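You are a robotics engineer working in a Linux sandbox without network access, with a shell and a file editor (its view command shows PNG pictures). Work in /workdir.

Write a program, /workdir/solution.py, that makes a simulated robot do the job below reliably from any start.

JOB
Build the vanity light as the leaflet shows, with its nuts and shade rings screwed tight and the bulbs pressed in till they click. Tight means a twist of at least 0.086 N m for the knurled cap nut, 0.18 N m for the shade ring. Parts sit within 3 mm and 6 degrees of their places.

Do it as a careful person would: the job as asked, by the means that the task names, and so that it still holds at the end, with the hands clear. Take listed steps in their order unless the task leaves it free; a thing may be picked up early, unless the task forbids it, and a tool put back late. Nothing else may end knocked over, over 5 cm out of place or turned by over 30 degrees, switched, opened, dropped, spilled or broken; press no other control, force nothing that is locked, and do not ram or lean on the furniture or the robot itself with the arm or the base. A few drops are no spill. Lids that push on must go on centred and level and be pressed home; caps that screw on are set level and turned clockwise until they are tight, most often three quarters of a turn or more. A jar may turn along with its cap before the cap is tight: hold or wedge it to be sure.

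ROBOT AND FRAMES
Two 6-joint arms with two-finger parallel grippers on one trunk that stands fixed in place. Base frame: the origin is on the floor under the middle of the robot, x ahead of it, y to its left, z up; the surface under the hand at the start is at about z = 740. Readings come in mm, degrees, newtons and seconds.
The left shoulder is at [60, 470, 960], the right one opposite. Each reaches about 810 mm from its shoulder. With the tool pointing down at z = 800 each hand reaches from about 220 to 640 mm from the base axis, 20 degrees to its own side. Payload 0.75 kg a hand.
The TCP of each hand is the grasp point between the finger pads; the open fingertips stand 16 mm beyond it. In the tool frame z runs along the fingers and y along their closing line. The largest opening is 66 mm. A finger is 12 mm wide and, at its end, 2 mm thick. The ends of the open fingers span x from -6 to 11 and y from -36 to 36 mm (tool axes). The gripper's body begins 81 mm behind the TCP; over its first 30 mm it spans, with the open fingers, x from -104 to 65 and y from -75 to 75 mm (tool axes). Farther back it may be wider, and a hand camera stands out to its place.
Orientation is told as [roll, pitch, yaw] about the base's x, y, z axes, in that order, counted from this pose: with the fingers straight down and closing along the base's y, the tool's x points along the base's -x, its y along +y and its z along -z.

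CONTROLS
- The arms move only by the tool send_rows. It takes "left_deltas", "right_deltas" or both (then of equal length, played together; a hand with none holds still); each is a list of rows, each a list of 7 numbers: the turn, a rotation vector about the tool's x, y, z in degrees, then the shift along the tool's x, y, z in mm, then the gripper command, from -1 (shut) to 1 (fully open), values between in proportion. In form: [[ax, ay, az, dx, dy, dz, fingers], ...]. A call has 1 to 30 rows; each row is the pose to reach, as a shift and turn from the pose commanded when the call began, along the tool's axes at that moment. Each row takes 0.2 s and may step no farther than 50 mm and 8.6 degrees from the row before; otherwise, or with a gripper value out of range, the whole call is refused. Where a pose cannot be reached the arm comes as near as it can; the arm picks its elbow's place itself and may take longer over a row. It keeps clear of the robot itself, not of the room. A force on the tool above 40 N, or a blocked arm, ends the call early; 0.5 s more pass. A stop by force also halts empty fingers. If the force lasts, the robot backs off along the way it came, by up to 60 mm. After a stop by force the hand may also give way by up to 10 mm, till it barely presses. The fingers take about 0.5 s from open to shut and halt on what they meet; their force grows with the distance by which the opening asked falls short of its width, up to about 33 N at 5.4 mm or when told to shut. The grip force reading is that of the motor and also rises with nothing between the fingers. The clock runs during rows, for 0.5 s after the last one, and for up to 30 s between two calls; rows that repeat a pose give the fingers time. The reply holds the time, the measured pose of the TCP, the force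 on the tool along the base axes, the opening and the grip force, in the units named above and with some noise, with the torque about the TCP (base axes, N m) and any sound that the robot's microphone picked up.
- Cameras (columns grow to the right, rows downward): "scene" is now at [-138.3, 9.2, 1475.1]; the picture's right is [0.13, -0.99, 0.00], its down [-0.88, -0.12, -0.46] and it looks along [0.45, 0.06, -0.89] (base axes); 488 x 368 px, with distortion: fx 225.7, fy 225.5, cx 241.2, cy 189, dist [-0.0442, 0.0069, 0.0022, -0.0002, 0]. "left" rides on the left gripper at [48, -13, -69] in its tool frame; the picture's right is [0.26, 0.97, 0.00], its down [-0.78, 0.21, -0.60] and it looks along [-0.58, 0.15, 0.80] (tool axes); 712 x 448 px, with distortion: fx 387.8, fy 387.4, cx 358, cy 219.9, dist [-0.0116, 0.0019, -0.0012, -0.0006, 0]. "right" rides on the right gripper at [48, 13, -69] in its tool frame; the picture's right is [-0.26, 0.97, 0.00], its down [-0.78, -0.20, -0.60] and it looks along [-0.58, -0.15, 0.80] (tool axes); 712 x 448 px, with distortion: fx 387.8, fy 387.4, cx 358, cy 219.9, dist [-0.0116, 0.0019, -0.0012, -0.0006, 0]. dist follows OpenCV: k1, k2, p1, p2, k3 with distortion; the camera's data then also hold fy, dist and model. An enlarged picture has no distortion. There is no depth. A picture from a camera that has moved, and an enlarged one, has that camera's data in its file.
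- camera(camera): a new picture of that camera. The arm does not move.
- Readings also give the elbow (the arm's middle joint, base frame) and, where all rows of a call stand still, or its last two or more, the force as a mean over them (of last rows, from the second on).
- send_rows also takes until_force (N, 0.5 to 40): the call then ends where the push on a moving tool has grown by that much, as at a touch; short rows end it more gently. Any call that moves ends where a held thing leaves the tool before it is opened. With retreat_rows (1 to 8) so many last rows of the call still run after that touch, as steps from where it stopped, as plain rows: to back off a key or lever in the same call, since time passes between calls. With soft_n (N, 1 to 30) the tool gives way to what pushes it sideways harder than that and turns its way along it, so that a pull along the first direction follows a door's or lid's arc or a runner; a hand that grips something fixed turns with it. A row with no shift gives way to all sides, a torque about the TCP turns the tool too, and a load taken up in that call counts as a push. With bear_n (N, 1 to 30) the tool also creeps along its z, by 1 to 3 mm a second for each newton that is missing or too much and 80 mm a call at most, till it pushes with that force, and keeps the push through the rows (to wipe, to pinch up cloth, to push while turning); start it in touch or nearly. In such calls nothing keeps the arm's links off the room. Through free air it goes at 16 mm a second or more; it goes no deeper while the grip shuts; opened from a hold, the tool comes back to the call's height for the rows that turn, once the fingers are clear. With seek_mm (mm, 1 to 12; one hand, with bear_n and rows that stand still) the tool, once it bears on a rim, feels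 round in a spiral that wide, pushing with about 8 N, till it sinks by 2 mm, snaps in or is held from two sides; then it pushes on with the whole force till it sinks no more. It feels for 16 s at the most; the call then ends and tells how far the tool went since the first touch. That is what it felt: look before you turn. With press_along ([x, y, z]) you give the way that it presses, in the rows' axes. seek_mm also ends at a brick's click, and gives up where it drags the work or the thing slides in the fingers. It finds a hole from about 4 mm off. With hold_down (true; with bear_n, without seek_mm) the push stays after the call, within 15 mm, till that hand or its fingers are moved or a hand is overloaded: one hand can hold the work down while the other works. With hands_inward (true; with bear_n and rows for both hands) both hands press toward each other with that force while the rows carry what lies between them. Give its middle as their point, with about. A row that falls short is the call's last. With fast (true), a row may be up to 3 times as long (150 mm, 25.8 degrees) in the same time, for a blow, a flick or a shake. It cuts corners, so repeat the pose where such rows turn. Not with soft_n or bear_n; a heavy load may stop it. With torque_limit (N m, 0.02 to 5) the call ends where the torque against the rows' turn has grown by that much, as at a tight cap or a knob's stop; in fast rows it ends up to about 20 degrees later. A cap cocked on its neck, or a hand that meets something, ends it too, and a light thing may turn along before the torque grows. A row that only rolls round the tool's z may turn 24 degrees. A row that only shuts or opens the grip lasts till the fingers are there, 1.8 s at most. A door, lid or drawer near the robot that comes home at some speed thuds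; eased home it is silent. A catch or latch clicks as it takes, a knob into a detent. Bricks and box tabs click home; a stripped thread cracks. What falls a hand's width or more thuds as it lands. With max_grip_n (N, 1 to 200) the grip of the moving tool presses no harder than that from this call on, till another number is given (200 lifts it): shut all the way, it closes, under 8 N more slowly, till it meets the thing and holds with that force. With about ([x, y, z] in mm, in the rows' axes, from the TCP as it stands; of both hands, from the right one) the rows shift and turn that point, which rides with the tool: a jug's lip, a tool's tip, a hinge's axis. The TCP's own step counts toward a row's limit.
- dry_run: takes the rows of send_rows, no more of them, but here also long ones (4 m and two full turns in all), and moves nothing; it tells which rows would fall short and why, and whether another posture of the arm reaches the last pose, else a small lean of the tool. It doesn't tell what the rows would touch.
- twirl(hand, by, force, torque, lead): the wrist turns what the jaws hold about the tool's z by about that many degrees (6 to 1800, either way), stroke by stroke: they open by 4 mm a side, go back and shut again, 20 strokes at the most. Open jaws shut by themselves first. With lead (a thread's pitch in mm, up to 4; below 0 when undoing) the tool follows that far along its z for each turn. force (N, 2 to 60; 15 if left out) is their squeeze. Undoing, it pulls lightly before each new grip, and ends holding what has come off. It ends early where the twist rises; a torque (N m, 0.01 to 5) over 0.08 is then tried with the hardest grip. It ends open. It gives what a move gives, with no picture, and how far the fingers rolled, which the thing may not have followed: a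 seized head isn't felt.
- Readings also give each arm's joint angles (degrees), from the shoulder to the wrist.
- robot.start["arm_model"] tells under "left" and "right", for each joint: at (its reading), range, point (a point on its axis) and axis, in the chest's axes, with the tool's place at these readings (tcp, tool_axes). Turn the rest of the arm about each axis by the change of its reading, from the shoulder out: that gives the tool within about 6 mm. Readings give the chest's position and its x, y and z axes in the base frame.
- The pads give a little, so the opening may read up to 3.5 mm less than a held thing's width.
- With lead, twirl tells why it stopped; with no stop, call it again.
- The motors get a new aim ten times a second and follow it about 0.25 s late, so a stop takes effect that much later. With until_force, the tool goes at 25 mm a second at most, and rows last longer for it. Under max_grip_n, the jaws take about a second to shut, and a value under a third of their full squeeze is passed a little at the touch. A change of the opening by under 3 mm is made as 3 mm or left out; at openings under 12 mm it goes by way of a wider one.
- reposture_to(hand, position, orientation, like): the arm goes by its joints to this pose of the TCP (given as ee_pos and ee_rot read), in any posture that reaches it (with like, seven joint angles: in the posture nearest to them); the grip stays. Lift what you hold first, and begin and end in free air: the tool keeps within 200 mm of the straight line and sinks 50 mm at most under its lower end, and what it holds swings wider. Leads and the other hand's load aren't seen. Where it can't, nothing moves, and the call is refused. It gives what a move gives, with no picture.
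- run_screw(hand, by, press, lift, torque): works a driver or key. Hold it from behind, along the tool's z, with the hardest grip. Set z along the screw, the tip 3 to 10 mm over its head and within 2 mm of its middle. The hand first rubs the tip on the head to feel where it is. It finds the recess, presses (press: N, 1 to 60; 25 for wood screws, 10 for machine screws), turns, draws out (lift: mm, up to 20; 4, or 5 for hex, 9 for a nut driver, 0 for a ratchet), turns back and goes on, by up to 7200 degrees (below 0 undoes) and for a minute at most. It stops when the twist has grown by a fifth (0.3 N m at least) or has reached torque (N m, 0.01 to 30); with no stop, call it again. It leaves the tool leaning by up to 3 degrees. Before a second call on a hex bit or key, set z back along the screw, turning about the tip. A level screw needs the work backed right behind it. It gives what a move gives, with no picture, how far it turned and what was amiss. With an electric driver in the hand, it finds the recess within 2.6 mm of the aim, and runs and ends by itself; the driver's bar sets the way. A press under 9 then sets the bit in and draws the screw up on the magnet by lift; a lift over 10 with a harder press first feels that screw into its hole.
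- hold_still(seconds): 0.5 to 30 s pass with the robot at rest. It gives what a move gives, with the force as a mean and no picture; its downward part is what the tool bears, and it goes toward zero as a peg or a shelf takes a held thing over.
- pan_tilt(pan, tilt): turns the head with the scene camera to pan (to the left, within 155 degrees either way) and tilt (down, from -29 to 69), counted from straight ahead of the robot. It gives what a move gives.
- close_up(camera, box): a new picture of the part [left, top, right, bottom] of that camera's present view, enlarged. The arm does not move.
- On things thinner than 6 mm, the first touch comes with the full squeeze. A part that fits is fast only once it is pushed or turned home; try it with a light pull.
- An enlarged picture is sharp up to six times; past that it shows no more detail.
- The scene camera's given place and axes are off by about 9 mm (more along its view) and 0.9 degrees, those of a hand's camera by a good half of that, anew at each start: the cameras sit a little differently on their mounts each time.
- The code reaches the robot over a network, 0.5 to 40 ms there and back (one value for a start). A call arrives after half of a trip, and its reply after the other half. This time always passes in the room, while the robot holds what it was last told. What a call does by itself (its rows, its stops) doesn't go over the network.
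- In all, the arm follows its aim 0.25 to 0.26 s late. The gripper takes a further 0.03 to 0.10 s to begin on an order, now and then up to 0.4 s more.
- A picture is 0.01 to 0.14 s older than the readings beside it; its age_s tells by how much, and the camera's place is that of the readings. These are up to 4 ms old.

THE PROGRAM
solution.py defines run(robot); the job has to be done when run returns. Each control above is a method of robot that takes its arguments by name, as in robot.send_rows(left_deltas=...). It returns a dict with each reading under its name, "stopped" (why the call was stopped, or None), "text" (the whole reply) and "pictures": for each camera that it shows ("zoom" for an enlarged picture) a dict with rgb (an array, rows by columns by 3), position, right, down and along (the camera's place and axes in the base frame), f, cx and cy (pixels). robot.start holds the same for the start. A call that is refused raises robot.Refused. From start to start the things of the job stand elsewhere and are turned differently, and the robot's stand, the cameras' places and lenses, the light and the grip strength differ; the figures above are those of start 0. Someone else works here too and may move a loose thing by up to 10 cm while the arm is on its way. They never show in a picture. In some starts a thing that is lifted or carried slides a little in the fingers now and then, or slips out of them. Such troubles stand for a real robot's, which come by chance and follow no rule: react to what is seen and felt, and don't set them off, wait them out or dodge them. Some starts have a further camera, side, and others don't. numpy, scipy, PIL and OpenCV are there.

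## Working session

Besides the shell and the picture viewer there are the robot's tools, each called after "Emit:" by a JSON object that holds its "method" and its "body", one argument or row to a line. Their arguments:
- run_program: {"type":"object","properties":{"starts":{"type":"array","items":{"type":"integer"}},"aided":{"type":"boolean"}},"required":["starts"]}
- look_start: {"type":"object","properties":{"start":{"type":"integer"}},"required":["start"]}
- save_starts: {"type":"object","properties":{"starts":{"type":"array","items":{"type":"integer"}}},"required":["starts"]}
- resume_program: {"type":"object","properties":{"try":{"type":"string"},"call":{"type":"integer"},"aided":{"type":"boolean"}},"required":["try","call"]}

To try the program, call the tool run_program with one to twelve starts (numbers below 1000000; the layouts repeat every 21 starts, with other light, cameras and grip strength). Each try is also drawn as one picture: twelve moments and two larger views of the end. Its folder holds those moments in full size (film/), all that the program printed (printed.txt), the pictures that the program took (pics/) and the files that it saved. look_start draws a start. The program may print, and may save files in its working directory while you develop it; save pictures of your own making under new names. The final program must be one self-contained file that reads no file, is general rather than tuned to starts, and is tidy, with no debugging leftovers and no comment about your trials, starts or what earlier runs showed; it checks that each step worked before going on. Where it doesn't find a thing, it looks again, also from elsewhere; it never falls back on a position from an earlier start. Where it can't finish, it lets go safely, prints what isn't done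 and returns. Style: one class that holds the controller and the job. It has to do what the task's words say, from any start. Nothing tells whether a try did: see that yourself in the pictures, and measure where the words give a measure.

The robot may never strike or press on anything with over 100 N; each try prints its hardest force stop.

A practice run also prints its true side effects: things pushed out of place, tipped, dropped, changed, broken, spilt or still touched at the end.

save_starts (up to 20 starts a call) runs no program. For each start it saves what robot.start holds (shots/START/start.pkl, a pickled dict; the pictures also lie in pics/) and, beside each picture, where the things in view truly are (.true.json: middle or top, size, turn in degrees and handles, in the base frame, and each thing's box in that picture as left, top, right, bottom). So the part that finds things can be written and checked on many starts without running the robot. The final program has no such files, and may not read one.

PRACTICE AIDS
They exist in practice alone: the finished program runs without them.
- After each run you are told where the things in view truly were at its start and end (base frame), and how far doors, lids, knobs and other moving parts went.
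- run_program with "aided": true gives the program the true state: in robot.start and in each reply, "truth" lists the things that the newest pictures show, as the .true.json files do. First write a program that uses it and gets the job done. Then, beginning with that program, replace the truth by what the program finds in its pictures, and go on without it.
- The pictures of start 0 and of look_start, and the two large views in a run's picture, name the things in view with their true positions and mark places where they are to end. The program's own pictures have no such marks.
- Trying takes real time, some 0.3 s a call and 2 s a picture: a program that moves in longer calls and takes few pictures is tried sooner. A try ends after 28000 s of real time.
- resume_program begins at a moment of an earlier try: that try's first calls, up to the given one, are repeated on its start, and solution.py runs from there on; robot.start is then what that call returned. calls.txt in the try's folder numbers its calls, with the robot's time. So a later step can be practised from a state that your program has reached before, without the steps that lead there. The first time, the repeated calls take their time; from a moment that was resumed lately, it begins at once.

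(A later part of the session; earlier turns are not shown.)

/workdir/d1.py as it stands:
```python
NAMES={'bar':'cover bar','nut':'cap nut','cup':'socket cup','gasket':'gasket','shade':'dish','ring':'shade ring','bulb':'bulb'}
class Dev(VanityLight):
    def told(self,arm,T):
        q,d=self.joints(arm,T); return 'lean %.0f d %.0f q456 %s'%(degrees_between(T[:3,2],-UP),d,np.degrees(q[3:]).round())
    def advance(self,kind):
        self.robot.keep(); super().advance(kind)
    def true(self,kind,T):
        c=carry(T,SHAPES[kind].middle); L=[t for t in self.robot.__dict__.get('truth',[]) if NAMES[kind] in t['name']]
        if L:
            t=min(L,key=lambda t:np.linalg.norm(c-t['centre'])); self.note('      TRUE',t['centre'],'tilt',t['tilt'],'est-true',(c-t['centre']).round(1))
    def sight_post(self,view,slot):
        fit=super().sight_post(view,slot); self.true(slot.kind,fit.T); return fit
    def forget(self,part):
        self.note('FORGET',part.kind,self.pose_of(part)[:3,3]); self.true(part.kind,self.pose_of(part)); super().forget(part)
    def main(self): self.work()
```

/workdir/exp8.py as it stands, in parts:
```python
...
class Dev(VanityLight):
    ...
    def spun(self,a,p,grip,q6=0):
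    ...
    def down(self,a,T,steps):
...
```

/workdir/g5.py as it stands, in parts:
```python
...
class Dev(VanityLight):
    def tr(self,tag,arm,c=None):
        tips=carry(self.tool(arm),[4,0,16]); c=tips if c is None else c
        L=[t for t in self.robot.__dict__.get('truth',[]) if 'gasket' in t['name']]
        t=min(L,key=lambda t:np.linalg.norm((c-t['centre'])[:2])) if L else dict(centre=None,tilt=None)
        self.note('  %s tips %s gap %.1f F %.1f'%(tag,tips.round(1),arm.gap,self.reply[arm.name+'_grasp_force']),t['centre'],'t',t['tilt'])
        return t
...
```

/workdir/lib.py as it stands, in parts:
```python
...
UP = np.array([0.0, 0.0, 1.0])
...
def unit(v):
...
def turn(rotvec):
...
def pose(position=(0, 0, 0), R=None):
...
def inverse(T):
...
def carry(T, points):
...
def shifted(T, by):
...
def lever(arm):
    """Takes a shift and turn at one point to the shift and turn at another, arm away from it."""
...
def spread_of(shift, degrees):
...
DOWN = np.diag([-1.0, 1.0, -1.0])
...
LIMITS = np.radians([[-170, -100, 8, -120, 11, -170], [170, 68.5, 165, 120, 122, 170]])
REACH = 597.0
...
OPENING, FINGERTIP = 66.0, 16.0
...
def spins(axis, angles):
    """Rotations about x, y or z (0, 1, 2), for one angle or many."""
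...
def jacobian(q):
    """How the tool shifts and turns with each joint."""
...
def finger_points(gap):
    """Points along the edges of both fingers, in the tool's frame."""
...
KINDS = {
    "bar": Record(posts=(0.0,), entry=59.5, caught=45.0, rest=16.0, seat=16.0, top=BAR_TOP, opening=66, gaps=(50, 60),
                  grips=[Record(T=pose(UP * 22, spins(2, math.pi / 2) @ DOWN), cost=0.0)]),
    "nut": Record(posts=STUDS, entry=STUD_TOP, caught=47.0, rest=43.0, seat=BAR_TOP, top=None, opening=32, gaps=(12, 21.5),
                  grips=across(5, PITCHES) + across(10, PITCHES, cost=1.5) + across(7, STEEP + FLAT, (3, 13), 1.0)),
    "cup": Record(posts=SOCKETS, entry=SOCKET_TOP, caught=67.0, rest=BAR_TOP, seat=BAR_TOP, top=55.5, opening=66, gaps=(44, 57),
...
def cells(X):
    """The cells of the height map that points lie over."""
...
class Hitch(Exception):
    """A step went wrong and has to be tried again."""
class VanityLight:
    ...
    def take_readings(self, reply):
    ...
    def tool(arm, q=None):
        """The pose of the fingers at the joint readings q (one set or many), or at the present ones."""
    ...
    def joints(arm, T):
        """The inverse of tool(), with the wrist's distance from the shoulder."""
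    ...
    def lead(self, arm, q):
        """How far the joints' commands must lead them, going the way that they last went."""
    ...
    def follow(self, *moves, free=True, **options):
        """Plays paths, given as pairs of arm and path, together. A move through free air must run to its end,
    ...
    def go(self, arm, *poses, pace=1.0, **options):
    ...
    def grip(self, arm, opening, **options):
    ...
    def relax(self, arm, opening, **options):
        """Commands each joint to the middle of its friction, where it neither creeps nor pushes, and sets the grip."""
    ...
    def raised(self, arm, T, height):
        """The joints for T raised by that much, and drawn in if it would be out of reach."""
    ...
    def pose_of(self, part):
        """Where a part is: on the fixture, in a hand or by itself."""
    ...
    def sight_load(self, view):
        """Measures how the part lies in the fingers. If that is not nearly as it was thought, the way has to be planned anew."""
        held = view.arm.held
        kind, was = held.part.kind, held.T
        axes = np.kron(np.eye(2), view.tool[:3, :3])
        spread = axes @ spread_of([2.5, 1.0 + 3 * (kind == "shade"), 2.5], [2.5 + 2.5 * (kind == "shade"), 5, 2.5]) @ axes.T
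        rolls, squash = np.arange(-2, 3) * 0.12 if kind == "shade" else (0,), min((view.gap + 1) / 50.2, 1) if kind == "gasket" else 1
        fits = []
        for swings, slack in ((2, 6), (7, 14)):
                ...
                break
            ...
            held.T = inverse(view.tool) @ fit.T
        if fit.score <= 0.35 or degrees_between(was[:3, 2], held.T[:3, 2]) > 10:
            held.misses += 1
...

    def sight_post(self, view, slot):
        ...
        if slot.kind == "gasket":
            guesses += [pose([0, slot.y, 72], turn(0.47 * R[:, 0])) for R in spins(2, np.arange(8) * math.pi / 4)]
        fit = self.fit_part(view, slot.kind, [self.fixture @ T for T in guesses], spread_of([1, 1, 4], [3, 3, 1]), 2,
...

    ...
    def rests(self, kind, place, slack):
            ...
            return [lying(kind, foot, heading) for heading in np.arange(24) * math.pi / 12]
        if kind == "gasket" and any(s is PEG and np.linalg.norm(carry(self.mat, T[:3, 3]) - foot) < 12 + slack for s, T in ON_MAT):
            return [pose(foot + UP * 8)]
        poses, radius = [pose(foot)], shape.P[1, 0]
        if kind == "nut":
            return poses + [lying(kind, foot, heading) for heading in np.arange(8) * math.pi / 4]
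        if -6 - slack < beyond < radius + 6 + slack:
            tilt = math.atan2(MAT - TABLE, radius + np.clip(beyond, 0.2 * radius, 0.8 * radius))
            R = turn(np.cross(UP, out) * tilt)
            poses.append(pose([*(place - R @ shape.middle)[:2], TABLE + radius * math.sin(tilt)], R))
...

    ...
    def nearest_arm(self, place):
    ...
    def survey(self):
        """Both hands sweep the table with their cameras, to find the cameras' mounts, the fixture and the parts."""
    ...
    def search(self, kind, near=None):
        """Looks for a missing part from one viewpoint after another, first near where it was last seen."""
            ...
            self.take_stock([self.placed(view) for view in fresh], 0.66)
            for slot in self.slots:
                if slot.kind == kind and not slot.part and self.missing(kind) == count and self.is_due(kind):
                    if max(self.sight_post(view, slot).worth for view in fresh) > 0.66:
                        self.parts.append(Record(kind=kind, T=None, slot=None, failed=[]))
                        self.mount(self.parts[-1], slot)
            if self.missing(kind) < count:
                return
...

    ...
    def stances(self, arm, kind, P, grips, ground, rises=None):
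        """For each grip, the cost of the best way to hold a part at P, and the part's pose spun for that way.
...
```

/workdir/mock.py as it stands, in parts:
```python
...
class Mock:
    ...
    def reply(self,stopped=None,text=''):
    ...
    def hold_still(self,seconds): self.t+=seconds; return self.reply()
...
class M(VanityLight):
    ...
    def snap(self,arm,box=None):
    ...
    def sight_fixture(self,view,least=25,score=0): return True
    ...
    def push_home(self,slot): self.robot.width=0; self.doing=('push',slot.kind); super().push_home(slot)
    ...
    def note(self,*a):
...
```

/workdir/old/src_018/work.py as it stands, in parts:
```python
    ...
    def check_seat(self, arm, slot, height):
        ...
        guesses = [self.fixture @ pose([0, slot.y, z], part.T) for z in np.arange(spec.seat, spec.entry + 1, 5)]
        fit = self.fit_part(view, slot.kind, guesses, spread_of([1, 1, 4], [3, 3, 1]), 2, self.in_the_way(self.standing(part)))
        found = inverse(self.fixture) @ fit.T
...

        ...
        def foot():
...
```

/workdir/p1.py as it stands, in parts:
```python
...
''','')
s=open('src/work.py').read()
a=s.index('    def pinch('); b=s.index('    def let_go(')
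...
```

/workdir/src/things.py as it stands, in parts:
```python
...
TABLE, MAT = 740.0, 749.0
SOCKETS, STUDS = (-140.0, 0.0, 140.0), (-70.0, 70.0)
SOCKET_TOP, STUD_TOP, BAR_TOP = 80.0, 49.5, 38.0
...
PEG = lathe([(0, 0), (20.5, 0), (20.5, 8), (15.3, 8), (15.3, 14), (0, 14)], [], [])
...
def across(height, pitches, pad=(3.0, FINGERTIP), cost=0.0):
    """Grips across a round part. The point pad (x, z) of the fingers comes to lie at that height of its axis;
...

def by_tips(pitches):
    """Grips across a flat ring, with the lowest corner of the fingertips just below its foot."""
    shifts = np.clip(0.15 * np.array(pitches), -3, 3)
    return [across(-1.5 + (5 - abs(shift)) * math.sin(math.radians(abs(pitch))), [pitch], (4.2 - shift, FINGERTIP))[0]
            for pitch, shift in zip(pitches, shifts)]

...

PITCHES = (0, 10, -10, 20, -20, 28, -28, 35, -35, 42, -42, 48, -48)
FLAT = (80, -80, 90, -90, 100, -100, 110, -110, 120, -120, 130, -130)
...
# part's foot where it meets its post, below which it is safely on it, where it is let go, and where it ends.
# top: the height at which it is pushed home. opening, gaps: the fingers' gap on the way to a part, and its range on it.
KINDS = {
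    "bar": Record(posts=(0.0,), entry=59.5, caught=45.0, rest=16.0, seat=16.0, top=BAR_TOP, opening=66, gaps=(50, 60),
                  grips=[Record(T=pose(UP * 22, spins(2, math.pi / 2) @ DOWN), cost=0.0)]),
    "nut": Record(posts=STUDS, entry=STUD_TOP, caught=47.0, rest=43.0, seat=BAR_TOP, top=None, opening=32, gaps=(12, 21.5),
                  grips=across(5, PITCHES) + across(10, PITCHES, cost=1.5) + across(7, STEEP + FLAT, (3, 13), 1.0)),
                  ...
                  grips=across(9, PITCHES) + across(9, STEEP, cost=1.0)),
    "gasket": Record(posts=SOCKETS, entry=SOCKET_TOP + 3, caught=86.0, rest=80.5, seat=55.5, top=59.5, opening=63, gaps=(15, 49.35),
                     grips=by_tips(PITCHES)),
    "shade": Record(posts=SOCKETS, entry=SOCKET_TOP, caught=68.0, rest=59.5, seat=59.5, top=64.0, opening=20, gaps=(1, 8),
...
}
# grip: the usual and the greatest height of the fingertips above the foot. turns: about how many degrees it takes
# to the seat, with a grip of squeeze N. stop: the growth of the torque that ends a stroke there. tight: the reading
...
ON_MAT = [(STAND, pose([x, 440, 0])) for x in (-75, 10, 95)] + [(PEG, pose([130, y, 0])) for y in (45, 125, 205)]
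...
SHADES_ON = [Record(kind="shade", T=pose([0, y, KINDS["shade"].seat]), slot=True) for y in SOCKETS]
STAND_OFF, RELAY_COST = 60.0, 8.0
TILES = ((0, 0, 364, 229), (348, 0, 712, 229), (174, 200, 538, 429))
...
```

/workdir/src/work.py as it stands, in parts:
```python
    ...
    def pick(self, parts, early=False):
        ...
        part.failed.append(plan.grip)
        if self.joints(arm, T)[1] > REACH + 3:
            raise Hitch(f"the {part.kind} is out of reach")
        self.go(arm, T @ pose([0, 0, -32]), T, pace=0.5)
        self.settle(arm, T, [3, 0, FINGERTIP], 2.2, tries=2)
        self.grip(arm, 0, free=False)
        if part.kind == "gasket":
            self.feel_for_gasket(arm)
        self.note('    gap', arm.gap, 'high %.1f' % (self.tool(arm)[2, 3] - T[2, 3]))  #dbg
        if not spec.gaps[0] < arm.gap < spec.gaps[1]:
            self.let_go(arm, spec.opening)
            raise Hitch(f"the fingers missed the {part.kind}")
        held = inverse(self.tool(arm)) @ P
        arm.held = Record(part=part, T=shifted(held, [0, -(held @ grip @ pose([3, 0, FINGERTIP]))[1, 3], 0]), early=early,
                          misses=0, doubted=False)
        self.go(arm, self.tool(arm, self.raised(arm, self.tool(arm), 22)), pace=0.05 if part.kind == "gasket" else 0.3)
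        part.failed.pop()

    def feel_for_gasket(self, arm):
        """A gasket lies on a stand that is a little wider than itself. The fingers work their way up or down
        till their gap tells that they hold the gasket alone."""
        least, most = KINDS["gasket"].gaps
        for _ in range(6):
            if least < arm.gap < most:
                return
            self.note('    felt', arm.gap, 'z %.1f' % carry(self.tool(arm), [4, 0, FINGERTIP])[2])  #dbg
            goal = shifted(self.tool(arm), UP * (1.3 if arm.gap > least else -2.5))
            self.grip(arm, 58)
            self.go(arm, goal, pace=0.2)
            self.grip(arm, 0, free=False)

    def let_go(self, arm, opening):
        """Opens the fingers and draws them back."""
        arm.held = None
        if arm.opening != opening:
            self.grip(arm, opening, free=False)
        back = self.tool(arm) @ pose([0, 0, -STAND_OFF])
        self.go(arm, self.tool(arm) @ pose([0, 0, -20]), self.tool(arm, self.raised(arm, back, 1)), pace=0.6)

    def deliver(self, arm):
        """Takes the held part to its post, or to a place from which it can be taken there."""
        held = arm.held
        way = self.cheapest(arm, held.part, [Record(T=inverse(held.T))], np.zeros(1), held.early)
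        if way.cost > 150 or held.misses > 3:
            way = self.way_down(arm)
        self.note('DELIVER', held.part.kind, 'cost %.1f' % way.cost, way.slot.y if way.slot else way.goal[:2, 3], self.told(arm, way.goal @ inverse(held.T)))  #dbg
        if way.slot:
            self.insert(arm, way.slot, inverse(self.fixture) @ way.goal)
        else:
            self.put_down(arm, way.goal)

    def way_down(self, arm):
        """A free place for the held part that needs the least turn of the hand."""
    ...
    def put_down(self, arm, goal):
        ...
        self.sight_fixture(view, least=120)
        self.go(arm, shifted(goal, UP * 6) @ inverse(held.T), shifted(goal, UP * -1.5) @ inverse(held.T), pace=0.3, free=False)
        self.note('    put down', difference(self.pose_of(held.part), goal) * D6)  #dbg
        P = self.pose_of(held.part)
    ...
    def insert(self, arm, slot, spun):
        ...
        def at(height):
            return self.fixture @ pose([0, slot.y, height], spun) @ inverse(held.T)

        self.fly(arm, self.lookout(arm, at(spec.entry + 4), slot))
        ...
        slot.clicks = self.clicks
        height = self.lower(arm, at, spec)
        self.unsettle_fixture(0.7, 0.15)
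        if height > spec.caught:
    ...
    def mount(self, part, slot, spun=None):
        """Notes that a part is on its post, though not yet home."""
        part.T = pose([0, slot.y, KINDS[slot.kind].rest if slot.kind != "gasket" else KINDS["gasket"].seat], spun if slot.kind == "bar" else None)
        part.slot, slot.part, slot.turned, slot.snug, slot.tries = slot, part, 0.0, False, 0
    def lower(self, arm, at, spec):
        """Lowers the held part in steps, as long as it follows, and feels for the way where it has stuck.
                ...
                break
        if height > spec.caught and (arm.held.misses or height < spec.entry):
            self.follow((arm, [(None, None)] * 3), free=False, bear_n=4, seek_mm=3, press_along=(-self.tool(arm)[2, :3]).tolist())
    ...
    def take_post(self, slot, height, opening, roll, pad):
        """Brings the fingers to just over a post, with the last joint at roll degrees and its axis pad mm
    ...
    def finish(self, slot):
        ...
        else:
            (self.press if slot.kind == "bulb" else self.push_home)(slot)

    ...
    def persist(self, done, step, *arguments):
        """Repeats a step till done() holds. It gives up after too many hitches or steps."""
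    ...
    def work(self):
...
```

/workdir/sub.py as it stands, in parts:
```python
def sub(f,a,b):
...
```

```bash
cd /workdir && cp -r src old/src_020 && cat sub.py && cat mock.py && cat > ed1.py <<'E'
from sub import sub
# resync, falling short, guarded settle
sub('job','''            if reply["stopped"] or arm.aim is None:
                arm.aim, arm.sure = arm.q, False
            elif re.search(arm.name + " (hand out of reach|tool went since)", reply["text"]):
                arm.aim, arm.sure = arm.q + self.lead(arm, arm.q), False
''','''            if reply["stopped"]:
                arm.aim, arm.sure = arm.q, False
            elif arm.aim is None or re.search(arm.name + " (hand out of reach|tool went since)", reply["text"]):
                arm.aim, arm.sure = arm.q + self.lead(arm, arm.q), False

    def take_bearings(self):
        """After a refused call it is not known where the arms were told to go."""
        for arm in self.arms:
            arm.aim = None
        self.take_readings(self.robot.hold_still(seconds=0.5))
''')
sub('job','''            if self.reply["stopped"]:
                if free:
                    raise Hitch("a move was stopped: " + self.reply["stopped"])
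                return
''','''            if self.reply["stopped"] or "out of reach" in self.reply["text"]:
                if free:
                    raise Hitch("a move was cut short: " + (self.reply["stopped"] or "out of reach"))
                return
''')
sub('job','''        return arm.gap > KINDS[arm.held.part.kind].gaps[0] and self.reply[arm.name + "_grasp_force"] > 4
''','''        spec = KINDS[arm.held.part.kind]
        return arm.gap > spec.gaps[0] and (spec.soft or self.reply[arm.name + "_grasp_force"] > 4)
''')
sub('job','''    def settle(self, arm, goal, point, within, tries=3):
        """Brings a point of the tool's frame to where it lies at the pose goal, most exactly in the level.
        The wrist does the fine part. Returns how far off the point still is in the level."""
''','''    def wrist_step(self, arm, point, shift, along=np.zeros(6)):
        """The step of the joints that shifts a point of the tool's frame that far in the level. The wrist makes it,
        while the other joints step by along."""
        J = (lever(self.tool(arm)[:3, :3] @ point) @ jacobian(arm.q + arm.error[:6]))[:2]
        step = np.array(along)
        step[3:] = np.linalg.solve(J[:, 3:].T @ J[:, 3:] + 400 * np.eye(3), J[:, 3:].T @ (shift[:2] - J @ along))
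        return step

    def settle(self, arm, goal, point, within, tries=3):
        """Brings a point of the tool's frame to where it lies at the pose goal, most exactly in the level.
        The wrist does the fine part."""
''')
sub('job','''            if off < within * (1 + 0.15 * attempt) and not miss[2] or attempt == tries:
                return off
''','''            if np.linalg.norm(miss[:3]) > (25 if attempt < tries else 7):
                arm.sure = False
                raise Hitch("the hand did not get to its place")
            if off < within * (1 + 0.15 * attempt) and not miss[2] or attempt == tries:
                return
''')
sub('job','''            self.follow((arm, [(arm.q + step, None)]))''','''            self.follow((arm, [(arm.q + np.clip(step, -0.06, 0.06), None)]))''')
sub('work','''            except (Hitch, self.robot.Refused) as hitch:
                self.note('HITCH', hitch)  #dbg
                hitches += 1
                if hitches > 14:
                    raise
''','''            except (Hitch, self.robot.Refused) as hitch:
                self.note('HITCH', hitch)  #dbg
                hitches += 1
                if not isinstance(hitch, Hitch):
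                    self.take_bearings()
                if hitches > 14:
                    raise
''')
# the robot's own trunk
sub('plan','''        for shape, T in solids:
            if not hasattr''','''        (x0, y0), (x1, y1) = np.transpose(cells(np.transpose(TRUNK_SIDES)))
        heights[x0:x1, y0:y1] = TRUNK_TOP
        for shape, T in solids:
            if not hasattr''')
sub('things','''BESIDE_MAT = ''','''TRUNK_SIDES, TRUNK_TOP = ((100, 176), (-260, 260)), 880.0
BESIDE_MAT = ''')
E
python3 ed1.py
```

```text
def sub(f,a,b):
    f='/workdir/src/'+f+'.py' if '.' not in f else f
    s=open(f).read(); assert s.count(a)==1,(f,s.count(a),a); open(f,'w').write(s.replace(a,b))
"""dev: kinematic mock (no vision): python3 mock.py layouts..."""
from pl1 import *
class Mock:
    class Refused(Exception): pass
    def __init__(self,job):
        self.job=job; self.t=0; self.width=0; self.turns=0; self.calls=0; self.worst=[]; self.pics=0
        self.a={a.name:Record(q=a.q.copy(),aim=a.q.copy(),gap=66.,arm=a) for a in job.arms}
    def reply(self,stopped=None,text=''):
        r={'stopped':stopped,'text':text,'time_s':self.t}; self.calls+=1
        for n,s in self.a.items():
            T=shifted(forward(s.q),s.arm.shoulder); r[n+'_ee_pos']=T[:3,3]; r[n+'_ee_rot']=Rotation.from_matrix(T[:3,:3]@DOWN).as_euler('xyz',degrees=True)
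            r[n+'_finger_gap']=s.gap; r[n+'_force']=np.zeros(3); r[n+'_ft_torque']=UP*.4*(self.turns>2); r[n+'_grasp_force']=5
        return r
    def move(self,s,T,ground=None):
        q,d=backward(T)
        if d>604: print('   FAR',d)
        if ground is not None:
            if abs(q-s.aim).max()>.6: print('   JUMP',np.degrees(q-s.aim).round(),np.degrees(q).round(),self.job.doing)
            if (abs(np.degrees(q))>[180,106,175,178,125,178]).any() or q[4]<.1: print('   LIMIT',np.degrees(q).round(),self.job.doing)
            for t in (.25,.5,.75,1):
                P=shifted(forward(s.q+(q-s.aim)*t),s.arm.shoulder); h=s.arm.held
                self.worst.append((max(overlap(ground.tight,P,BODY)+5,overlap(ground.tight,P,finger_points(s.gap)) if self.job.doing[0]=='fly' else -99,overlap(ground.tight,P@h.T,skin(SHAPES[h.part.kind],8))-3 if h and self.job.doing[0]=='fly' else -99),self.job.doing,round(self.t)))
        s.aim=q; lo,hi=friction(q); s.q=np.clip(s.q,q-hi,q-lo)
    def send_rows(self,fast=False,torque_limit=None,**k):
        ground=self.job.relief(self.job.standing())
        for n,s in self.a.items():
            if n+'_deltas' not in k: continue
            rows=np.array(k[n+'_deltas'],float); assert len(rows)<=30 and abs(rows[:,6]).max()<=1
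            R=np.vstack([np.zeros(7),rows]); tr=Rotation.from_rotvec(R[:,:3],degrees=True); da=np.degrees((tr[:-1].inv()*tr[1:]).magnitude()); ds=np.linalg.norm(np.diff(R[:,3:6],axis=0),axis=1)
            pure=(abs(R[:,[0,1,3,4,5]]).max()==0)
            if ds.max()>50*(3 if fast else 1) or da.max()>(24 if pure else 25.8 if fast else 8.6): print('   REFUSED',ds.max(),da.max(),self.job.doing)
            T0=forward(s.aim)
            for r in rows:
                self.move(s,T0@pose(r[3:6],turn(np.radians(r[:3]))),ground); want=(r[6]+1)*33
                g=max(want,self.width) if want<s.gap else want
                if abs(g-s.gap)>5 and len(rows)<3: self.t+=.5
                s.gap=g
        self.t+=.2*len(rows)+.55
        if torque_limit:
            self.turns+=1
            if self.turns>2:
                for s in self.a.values(): s.aim=s.q.copy()
                return self.reply('torque')
        return self.reply(text='heard: snap')
    def hold_still(self,seconds): self.t+=seconds; return self.reply()
    def reposture_to(self,hand,position,orientation):
        s=self.a[hand]; self.move(s,pose(np.array(position)-s.arm.shoulder,Rotation.from_euler('xyz',orientation,degrees=True).as_matrix()@DOWN)); self.t+=2
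        return self.reply()
class M(VanityLight):
    doing=('',)
    def snap(self,arm,box=None):
        self.robot.pics+=1; return self.placed(Record(**vars(arm.lens),arm=arm,gap=arm.gap,q=arm.q))
    def sight_fixture(self,view,least=25,score=0): return True
    def fit_part(self,view,kind,guesses,*a,**k): return Record(T=guesses[0] if len(guesses)%5 or a[1]!=6 else view.tool@view.arm.held.T,worth=.9,score=.9,count=99)
    def pick(self,parts,early=False):
        self.robot.width=np.mean(KINDS[parts[0].kind].gaps); self.doing=('pick',parts[0].kind); super().pick(parts,early)
    def run_down(self,slot): self.robot.turns=0; slot.turned=THREADS[slot.kind].turns-600; self.robot.width=THREADS[slot.kind].width; self.doing=('screw',slot.kind); super().run_down(slot)
    def tighten(self,slot): self.doing=('tighten',slot.kind); super().tighten(slot); self.robot.turns=0
    def push_home(self,slot): self.robot.width=0; self.doing=('push',slot.kind); super().push_home(slot)
    def press(self,slot): self.robot.width=0; self.doing=('press',); super().press(slot)
    def deliver(self,arm): self.doing=('deliver',arm.held.part.kind); super().deliver(arm)
    def fly(self,*a,**k):
        d=self.doing; self.doing=('fly',)+d
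        try: super().fly(*a,**k)
        finally: self.doing=d
    def sight_post(self,view,slot): return Record(score=.9*(slot.kind=='bulb' or '-p' not in sys.argv),worth=.9,height=KINDS[slot.kind].seat)
    def prove(self,*a): pass
    def told(self,*a): return ''
    def note(self,*a):
        if a[0]=='HITCH' or VERB: print('  ',round(self.robot.t),*a)
VERB='-v' in sys.argv
if __name__=='__main__':
  for s in map(int,[a for a in sys.argv[1:] if a[0]!='-']):
    job=make(s,np.random.default_rng(s)); job.__class__=M; job.robot=Mock(job); t=time.time()
    if len(job.parts)<18:
        for k in ('ring','bulb'):
            while job.missing(k): job.parts.append(Record(kind=k,T=pose(carry(job.mat,[90,-20,0])) if k=='ring' else lying(k,carry(job.mat,[-100+100*job.missing(k),570,-9]),s),slot=None,failed=[]))
    for a,y in zip(job.arms,(200,-80)): job.jump(a,pose([235,y,1100],DOWN))
    job.work()
    W={}
    for w,d,tt in job.robot.worst:
        if w>W.get(d,(-1,))[0]: W[d]=(round(float(w)),tt)
    print(s,'robot s %.0f calls %d pics %d real %.0f'%(job.robot.t,job.robot.calls,job.robot.pics,time.time()-t),W)
```

```bash
cd /workdir && cat > ed2.py <<'E'
from sub import sub
sub('job','(spec.soft or','(spec.shut or')
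sub('things','''def by_tips(pitches):
    """Grips across a flat ring, with the lowest corner of the fingertips just below its foot."""
    shifts = np.clip(0.15 * np.array(pitches), -3, 3)
    return [across(-1.5 + (5 - abs(shift)) * math.sin(math.radians(abs(pitch))), [pitch], (4.2 - shift, FINGERTIP))[0]
''','''def by_tips(depth, pitches, cost):
    """Grips across a flat ring, with the lowest corner of the fingertips that far below its foot."""
    shifts = np.clip(0.1 * np.array(pitches), -2, 2)
    return [across((5 - abs(shift)) * math.sin(math.radians(abs(pitch))) - depth, [pitch], (4.2 - shift, FINGERTIP), cost)[0]
''')
sub('things','''entry=SOCKET_TOP + 3, caught=86.0, rest=80.5, seat=55.5, top=59.5, opening=63, gaps=(15, 49.35),
                     grips=by_tips(PITCHES)),''','''entry=SOCKET_TOP + 3, caught=82.0, rest=73.0, seat=55.5, top=None, opening=63, gaps=(31, 52),
                     grips=by_tips(5.5, PITCHES, 0.0) + by_tips(1.5, PITCHES, 1.5), shut=45.0, tilts=(13, -13)),''')
s=open('src/things.py').read()
a=s.index('KINDS = {'); b=s.index('# grip: the usual')
s=s[:a]+s[a:b].replace('Record(posts','kind_of(posts')+s[b:]
s=s.replace('''PITCHES = (0''','''def kind_of(shut=0.0, tilts=(0,), **facts):
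    return Record(shut=shut, tilts=[pose(R=spins(1, math.radians(tilt))) for tilt in tilts], **facts)


PITCHES = (0''')
s=s.replace('''its range on it.
''','''its range on it.
# shut: the gap to which a soft part is squeezed, gently. tilts: how a part may be tipped as it is put on.
''')
open('src/things.py','w').write(s)
sub('plan','''        for slot in self.slots:
            if slot.kind == kind and slot.part is None:
                cost, poses = self.stances(arm, kind, self.fixture @ pose([0, slot.y, spec.rest]), grips, ground,
                                           [spec.entry - spec.rest + 25])
                options.append(Record(cost=1.3 * cost, poses=poses, slot=slot))
''','''        for slot, tilt in itertools.product(self.slots, spec.tilts):
            if slot.kind == kind and slot.part is None:
                cost, poses = self.stances(arm, kind, self.fixture @ pose([0, slot.y, spec.rest]),
                                           [Record(T=tilt @ grip.T) for grip in grips], ground, [spec.entry - spec.rest + 25])
                options.append(Record(cost=1.3 * cost, poses=poses @ tilt, slot=slot))
''')
sub('work','''        if self.joints(arm, T)[1] > REACH + 3:
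            raise Hitch(f"the {part.kind} is out of reach")
        self.go(arm, T @ pose([0, 0, -32]), T, pace=0.5)
        self.settle(arm, T, [3, 0, FINGERTIP], 2.2, tries=2)
        self.grip(arm, 0, free=False)
        if part.kind == "gasket":
            self.feel_for_gasket(arm)
''','''        q, distance = self.joints(arm, T)
        if distance > REACH + 3 or abs(q - np.clip(q, *LIMITS)).max() > 0.03:
            raise Hitch(f"the {part.kind} is out of reach")
        self.go(arm, T @ pose([0, 0, -32]), T, pace=0.5)
        self.settle(arm, T, [3, 0, FINGERTIP], 0.8 if spec.shut else 2.2)
        self.grip(arm, spec.shut, free=False, max_grip_n=1 if spec.shut else 200)
''')
s=open('src/work.py').read()
a=s.index('        self.go(arm, self.tool(arm, self.raised(arm, self.tool(arm), 22)), pace=0.05'); b=s.index('    def let_go')
s=s[:a]+'''        if spec.shut:
            self.ease_up(arm)
        self.go(arm, self.tool(arm, self.raised(arm, self.tool(arm), 25)), pace=0.3)
        part.failed.pop()
        if spec.shut:
            self.sight_load(self.snap(arm))

    def ease_up(self, arm):
        """Lifts a gasket off its peg in small steps of the shoulder, while the wrist keeps it from rubbing there."""
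        point, shoulder = arm.held.T[:3, 3], arm.q[1]
        start = carry(self.tool(arm), point)
        for count in range(1, 9):
            gone = carry(self.tool(arm), point) - start
            self.note('      ease', gone)  #dbg
            if gone[2] > 6:
                break
            q = arm.q + self.wrist_step(arm, point, -gone, np.eye(6)[1] * -EASE * (1 if gone[2] > 0.5 else 0.4))
            q[1] = shoulder - count * EASE
            self.follow((arm, [(q, None)]), free=False)

'''+s[b:]
open('src/work.py','w').write(s)
sub('things','STAND_OFF, RELAY_COST = 60.0, 8.0','STAND_OFF, RELAY_COST, EASE = 60.0, 8.0, math.radians(0.27)')
sub('work','''            self.grip(arm, opening, free=False)
        back''','''            self.grip(arm, opening, free=False, max_grip_n=200)
        back''')
sub('work','''        self.go(arm, shifted(goal, UP * 6) @ inverse(held.T), shifted(goal, UP * -1.5) @ inverse(held.T), pace=0.3, free=False)
''','''        T = goal @ inverse(held.T)
        T = shifted(T, UP * max(MAT - carry(T, finger_points(arm.gap))[:, 2].min(), 0))
        self.go(arm, shifted(T, UP * 6), shifted(T, UP * -1.5), pace=0.3, free=False)
''')
sub('work','''            return self.fixture @ pose([0, slot.y, height], spun) @ inverse(held.T)
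''','''            return self.fixture @ pose([11 * spun[0, 2], slot.y + 11 * spun[1, 2], height], spun) @ inverse(held.T)
''')
sub('work','''        height = self.lower(arm, at, spec)
''','''        height = self.hook_on(arm, at) if slot.kind == "gasket" else self.lower(arm, at, spec)
''')
sub('work','''        arm.held = None
        if slot.kind == "gasket":
            self.relax(arm, 0)
            self.follow((arm, [(None, gap) for gap in np.arange(28, 54, 3.2).repeat(2)]), free=False)
        self.let_go(arm, spec.opening)
        if spec.top:
            view = self.snap(arm)
            self.sight_fixture(view)
            fit = self.sight_post(view, slot)
            slot.done = fit.score > 0.55 and fit.height < spec.seat + 5
''','''        self.let_go(arm, spec.opening)
        slot.done = spec.top is not None and height < spec.seat + 3.5

    def hook_on(self, arm, at):
        """A gasket that is lowered blindly catches on the socket's edge. So it comes tipped, its low side is drawn
        against the socket, and from there it is let down level. Returns the height of its foot."""
        point = arm.held.T[:3, 3]
        self.go(arm, at(SOCKET_TOP - 1), pace=0.2, free=False)
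        P, goal = self.pose_of(arm.held.part), at(SOCKET_TOP - 1) @ arm.held.T
        if P[2, 3] > goal[2, 3] + 1.5:
            self.go(arm, at(SOCKET_TOP - 1 + goal[2, 3] - P[2, 3]), pace=0.2, free=False)
        self.note('    tipped', (inverse(self.fixture) @ self.pose_of(arm.held.part))[:3, 3], 'low', (inverse(self.fixture) @ P)[:2, 2], 'gap', arm.gap)  #dbg
        drawn = goal[:3, 3] - 20 * goal[:3, 2] * [1, 1, 0]
        self.follow((arm, [(arm.q + self.wrist_step(arm, point, drawn - self.pose_of(arm.held.part)[:3, 3]), None)]), free=False)
        self.note('    drawn', (inverse(self.fixture) @ self.pose_of(arm.held.part))[:3, 3], 'gap', arm.gap)  #dbg
        if KINDS["gasket"].shut:
            self.go(arm, shifted(self.tool(arm), UP * (MAT + KINDS["gasket"].rest - self.pose_of(arm.held.part)[2, 3])), pace=0.15, free=False)
        self.note('    let down', (inverse(self.fixture) @ self.pose_of(arm.held.part))[:3, 3], 'gap', arm.gap)  #dbg
        return self.pose_of(arm.held.part)[2, 3] - MAT

    def check_seat(self, slot):
        """Looks whether a part that was let go above its seat has fallen home. A gasket that hangs on
        its socket is to be taken off again; anything else is pushed down."""
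        spec, part = KINDS[slot.kind], slot.part
        arm = self.nearest_arm(carry(self.fixture, [0, slot.y, 0]))
        if slot.tries or np.linalg.norm(self.tool(arm)[:3, 3] - carry(self.fixture, [0, slot.y, 130])) > 70:
            arm = self.take_post(slot, SOCKET_TOP + 12, OPENING, (0, 90, 45, -45)[slot.tries % 4], 0)[0]
        else:
            slot.tries += 1
        view = self.snap(arm)
        self.sight_fixture(view)
        fit = self.sight_post(view, slot)
        slot.done = fit.score > 0.45 and fit.height < spec.seat + 5
        if slot.done:
            return
        if spec.top:
            return self.push_home(slot)
        if fit.score > 0.45:
            part.T, part.slot, slot.part = fit.T, None, None
        elif slot.tries > 3:
            self.forget(part)
        raise Hitch(f"the {slot.kind} is not seen on its seat")
''')
sub('work','''KINDS[slot.kind].rest if slot.kind != "gasket" else KINDS["gasket"].seat]''','''getattr(KINDS[slot.kind], "seat" if slot.kind == "gasket" else "rest")]''')
sub('work','self.press if slot.kind == "bulb" else self.push_home','self.press if slot.kind == "bulb" else self.check_seat')
sub('work','(arm.held.misses or height < spec.entry):','(arm.held.misses or height < spec.entry + 1.5):')
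sub('things','caught=47.0, rest=43.0','caught=45.2, rest=43.0')
sub('look','''min((view.gap + 1) / 50.2, 1) if kind == "gasket" else 1''','''min((view.gap + 1) / 50.2, 1) if KINDS[kind].shut else 1''')
sub('look','''        if fit.score <= 0.35 or degrees''','''        elif KINDS[kind].shut:
            held.misses += 3
            self.grip(view.arm, 26)
        if fit.score <= 0.35 or degrees''')
sub('look','''[pose([0, slot.y, 72], turn(0.47 * R[:, 0]))''','''[pose([0, slot.y, 72.5], turn(0.44 * R[:, 0]))''')
sub('look','spread_of([1, 1, 4], [3, 3, 1]), 2,','spread_of([1.5, 1.5, 4], [4, 4, 1]), 3,')
sub('survey','''        if kind == "gasket" and any(s is PEG and np.linalg.norm(carry(self.mat, T[:3, 3]) - foot) < 12 + slack for s, T in ON_MAT):
            return [pose(foot + UP * 8)]
        poses, radius = [pose(foot)], shape.P[1, 0]
''','''        poses, radius = [pose(foot)], shape.P[1, 0]
        aside = min((foot - carry(self.mat, T[:3, 3]) for solid, T in ON_MAT if solid is PEG), key=np.linalg.norm)
        if kind == "gasket" and np.linalg.norm(aside) < 40 + slack:
            leaning = [pose(foot + UP * z, turn(np.cross(UP, unit(aside)) * tilt)) for z, tilt in ((9.5, 0.4), (4.5, 0.2))]
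            return leaning + (poses if np.linalg.norm(aside) > 12 + slack else [pose(foot + UP * 8)])
''')
E
python3 ed2.py && cat > g6.py <<'E'
import os
exec(open('/workdir/d1.py').read().replace('class Dev(','class Dev0('))
OUTER=KINDS['gasket']; OUTER.seat=33.8
WALL=kind_of(posts=SOCKETS,entry=SOCKET_TOP+3,caught=83.0,rest=79.0,seat=33.8,top=None,opening=20,gaps=(3,12),tilts=(-12,),
   grips=[Record(T=pose([20.9,0,-1.5+5*abs(math.sin(p))],spins(2,side*math.pi/2)@spins(1,p)@DOWN)@pose([-4.2,0,-FINGERTIP]),cost=0.0) for side in (1,-1) for p in np.radians([0,10,-10,20,-20])])
class Dev(Dev0):
    def tr(self,tag,c):
        L=[t for t in self.robot.__dict__.get('truth',[]) if 'gasket' in t['name']]
        t=min(L,key=lambda t:np.linalg.norm((c-t['centre'])[:2])) if L else dict(centre=None,tilt=None)
        self.note('  TR',tag,t['centre'],'t',t['tilt'])
    def follow(self,*moves,**k):
        super().follow(*moves,**k); arm=moves[0][0]
        if self.watch: self.tr('gap %.1f F %.1f'%(arm.gap,self.reply[arm.name+'_grasp_force']),self.tool(arm)[:3,3])
    watch=False; lifts=0
    def ease_up(self,arm):
        self.tr('gripped gap %.1f F %.1f tips %.1f'%(arm.gap,self.reply[arm.name+'_grasp_force'],carry(self.tool(arm),[4,0,16])[2]),self.tool(arm)[:3,3])
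        self.watch=True
        try: super().ease_up(arm)
        finally: self.watch=False
    def sight_load(self,view):
        self.tr('load',view.tool[:3,3]); super().sight_load(view)
    def hook_on(self,arm,at):
        self.watch=True
        try: return super().hook_on(arm,at)
        finally: self.watch=False
    def deliver(self,arm):
        if self.wall and KINDS['gasket'] is OUTER:
            part=arm.held.part; self.put_down(arm,self.way_down(arm).goal); KINDS['gasket']=WALL; self.next=part
        else: super().deliver(arm)
    def pick(self,parts,early=False):
        if self.wall:
            flat=[p for p in parts if p.T[2,3]<MAT+3]; KINDS['gasket']=WALL if flat else OUTER; parts=flat or parts
        super().pick(parts,early)
    def main(self):
        num=int(os.getcwd().split('start')[-1]); self.wall=num%3==0
        self.survey(); self.note('WALL' if self.wall else 'OUTER')
        for s in self.slots:
            if s.kind in('bar','nut','cup'): s.done=True
        self.perched=lambda:[]
        t=[0]
        def step():
            self.robot.keep=lambda:None; self.advance('gasket')
        self.persist(lambda:self.robot.t>260 or all(s.done for s in self.slots if s.kind=='gasket'),step)
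        self.note('END',[(t['centre'],t['tilt']) for t in self.robot.truth if 'gasket' in t['name']])
E
python3 build.py lib && timeout 900 python3 mock.py 0 3 6 9 2>&1 | cut -c1-220 | tail -40
```

```text
The vanity light is built.
0 robot s 625 calls 388 pics 73 real 21 {}
The vanity light is built.
3 robot s 639 calls 393 pics 72 real 18 {('pick', 'ring'): (-1, 321), ('fly', 'deliver', 'shade'): (3, 368)}
The vanity light is built.
6 robot s 646 calls 404 pics 77 real 21 {}
The vanity light is built.
9 robot s 610 calls 380 pics 71 real 18 {}
```

```bash
cd /workdir && python3 build.py g6.py harness.py
```

```text
(no output)
```

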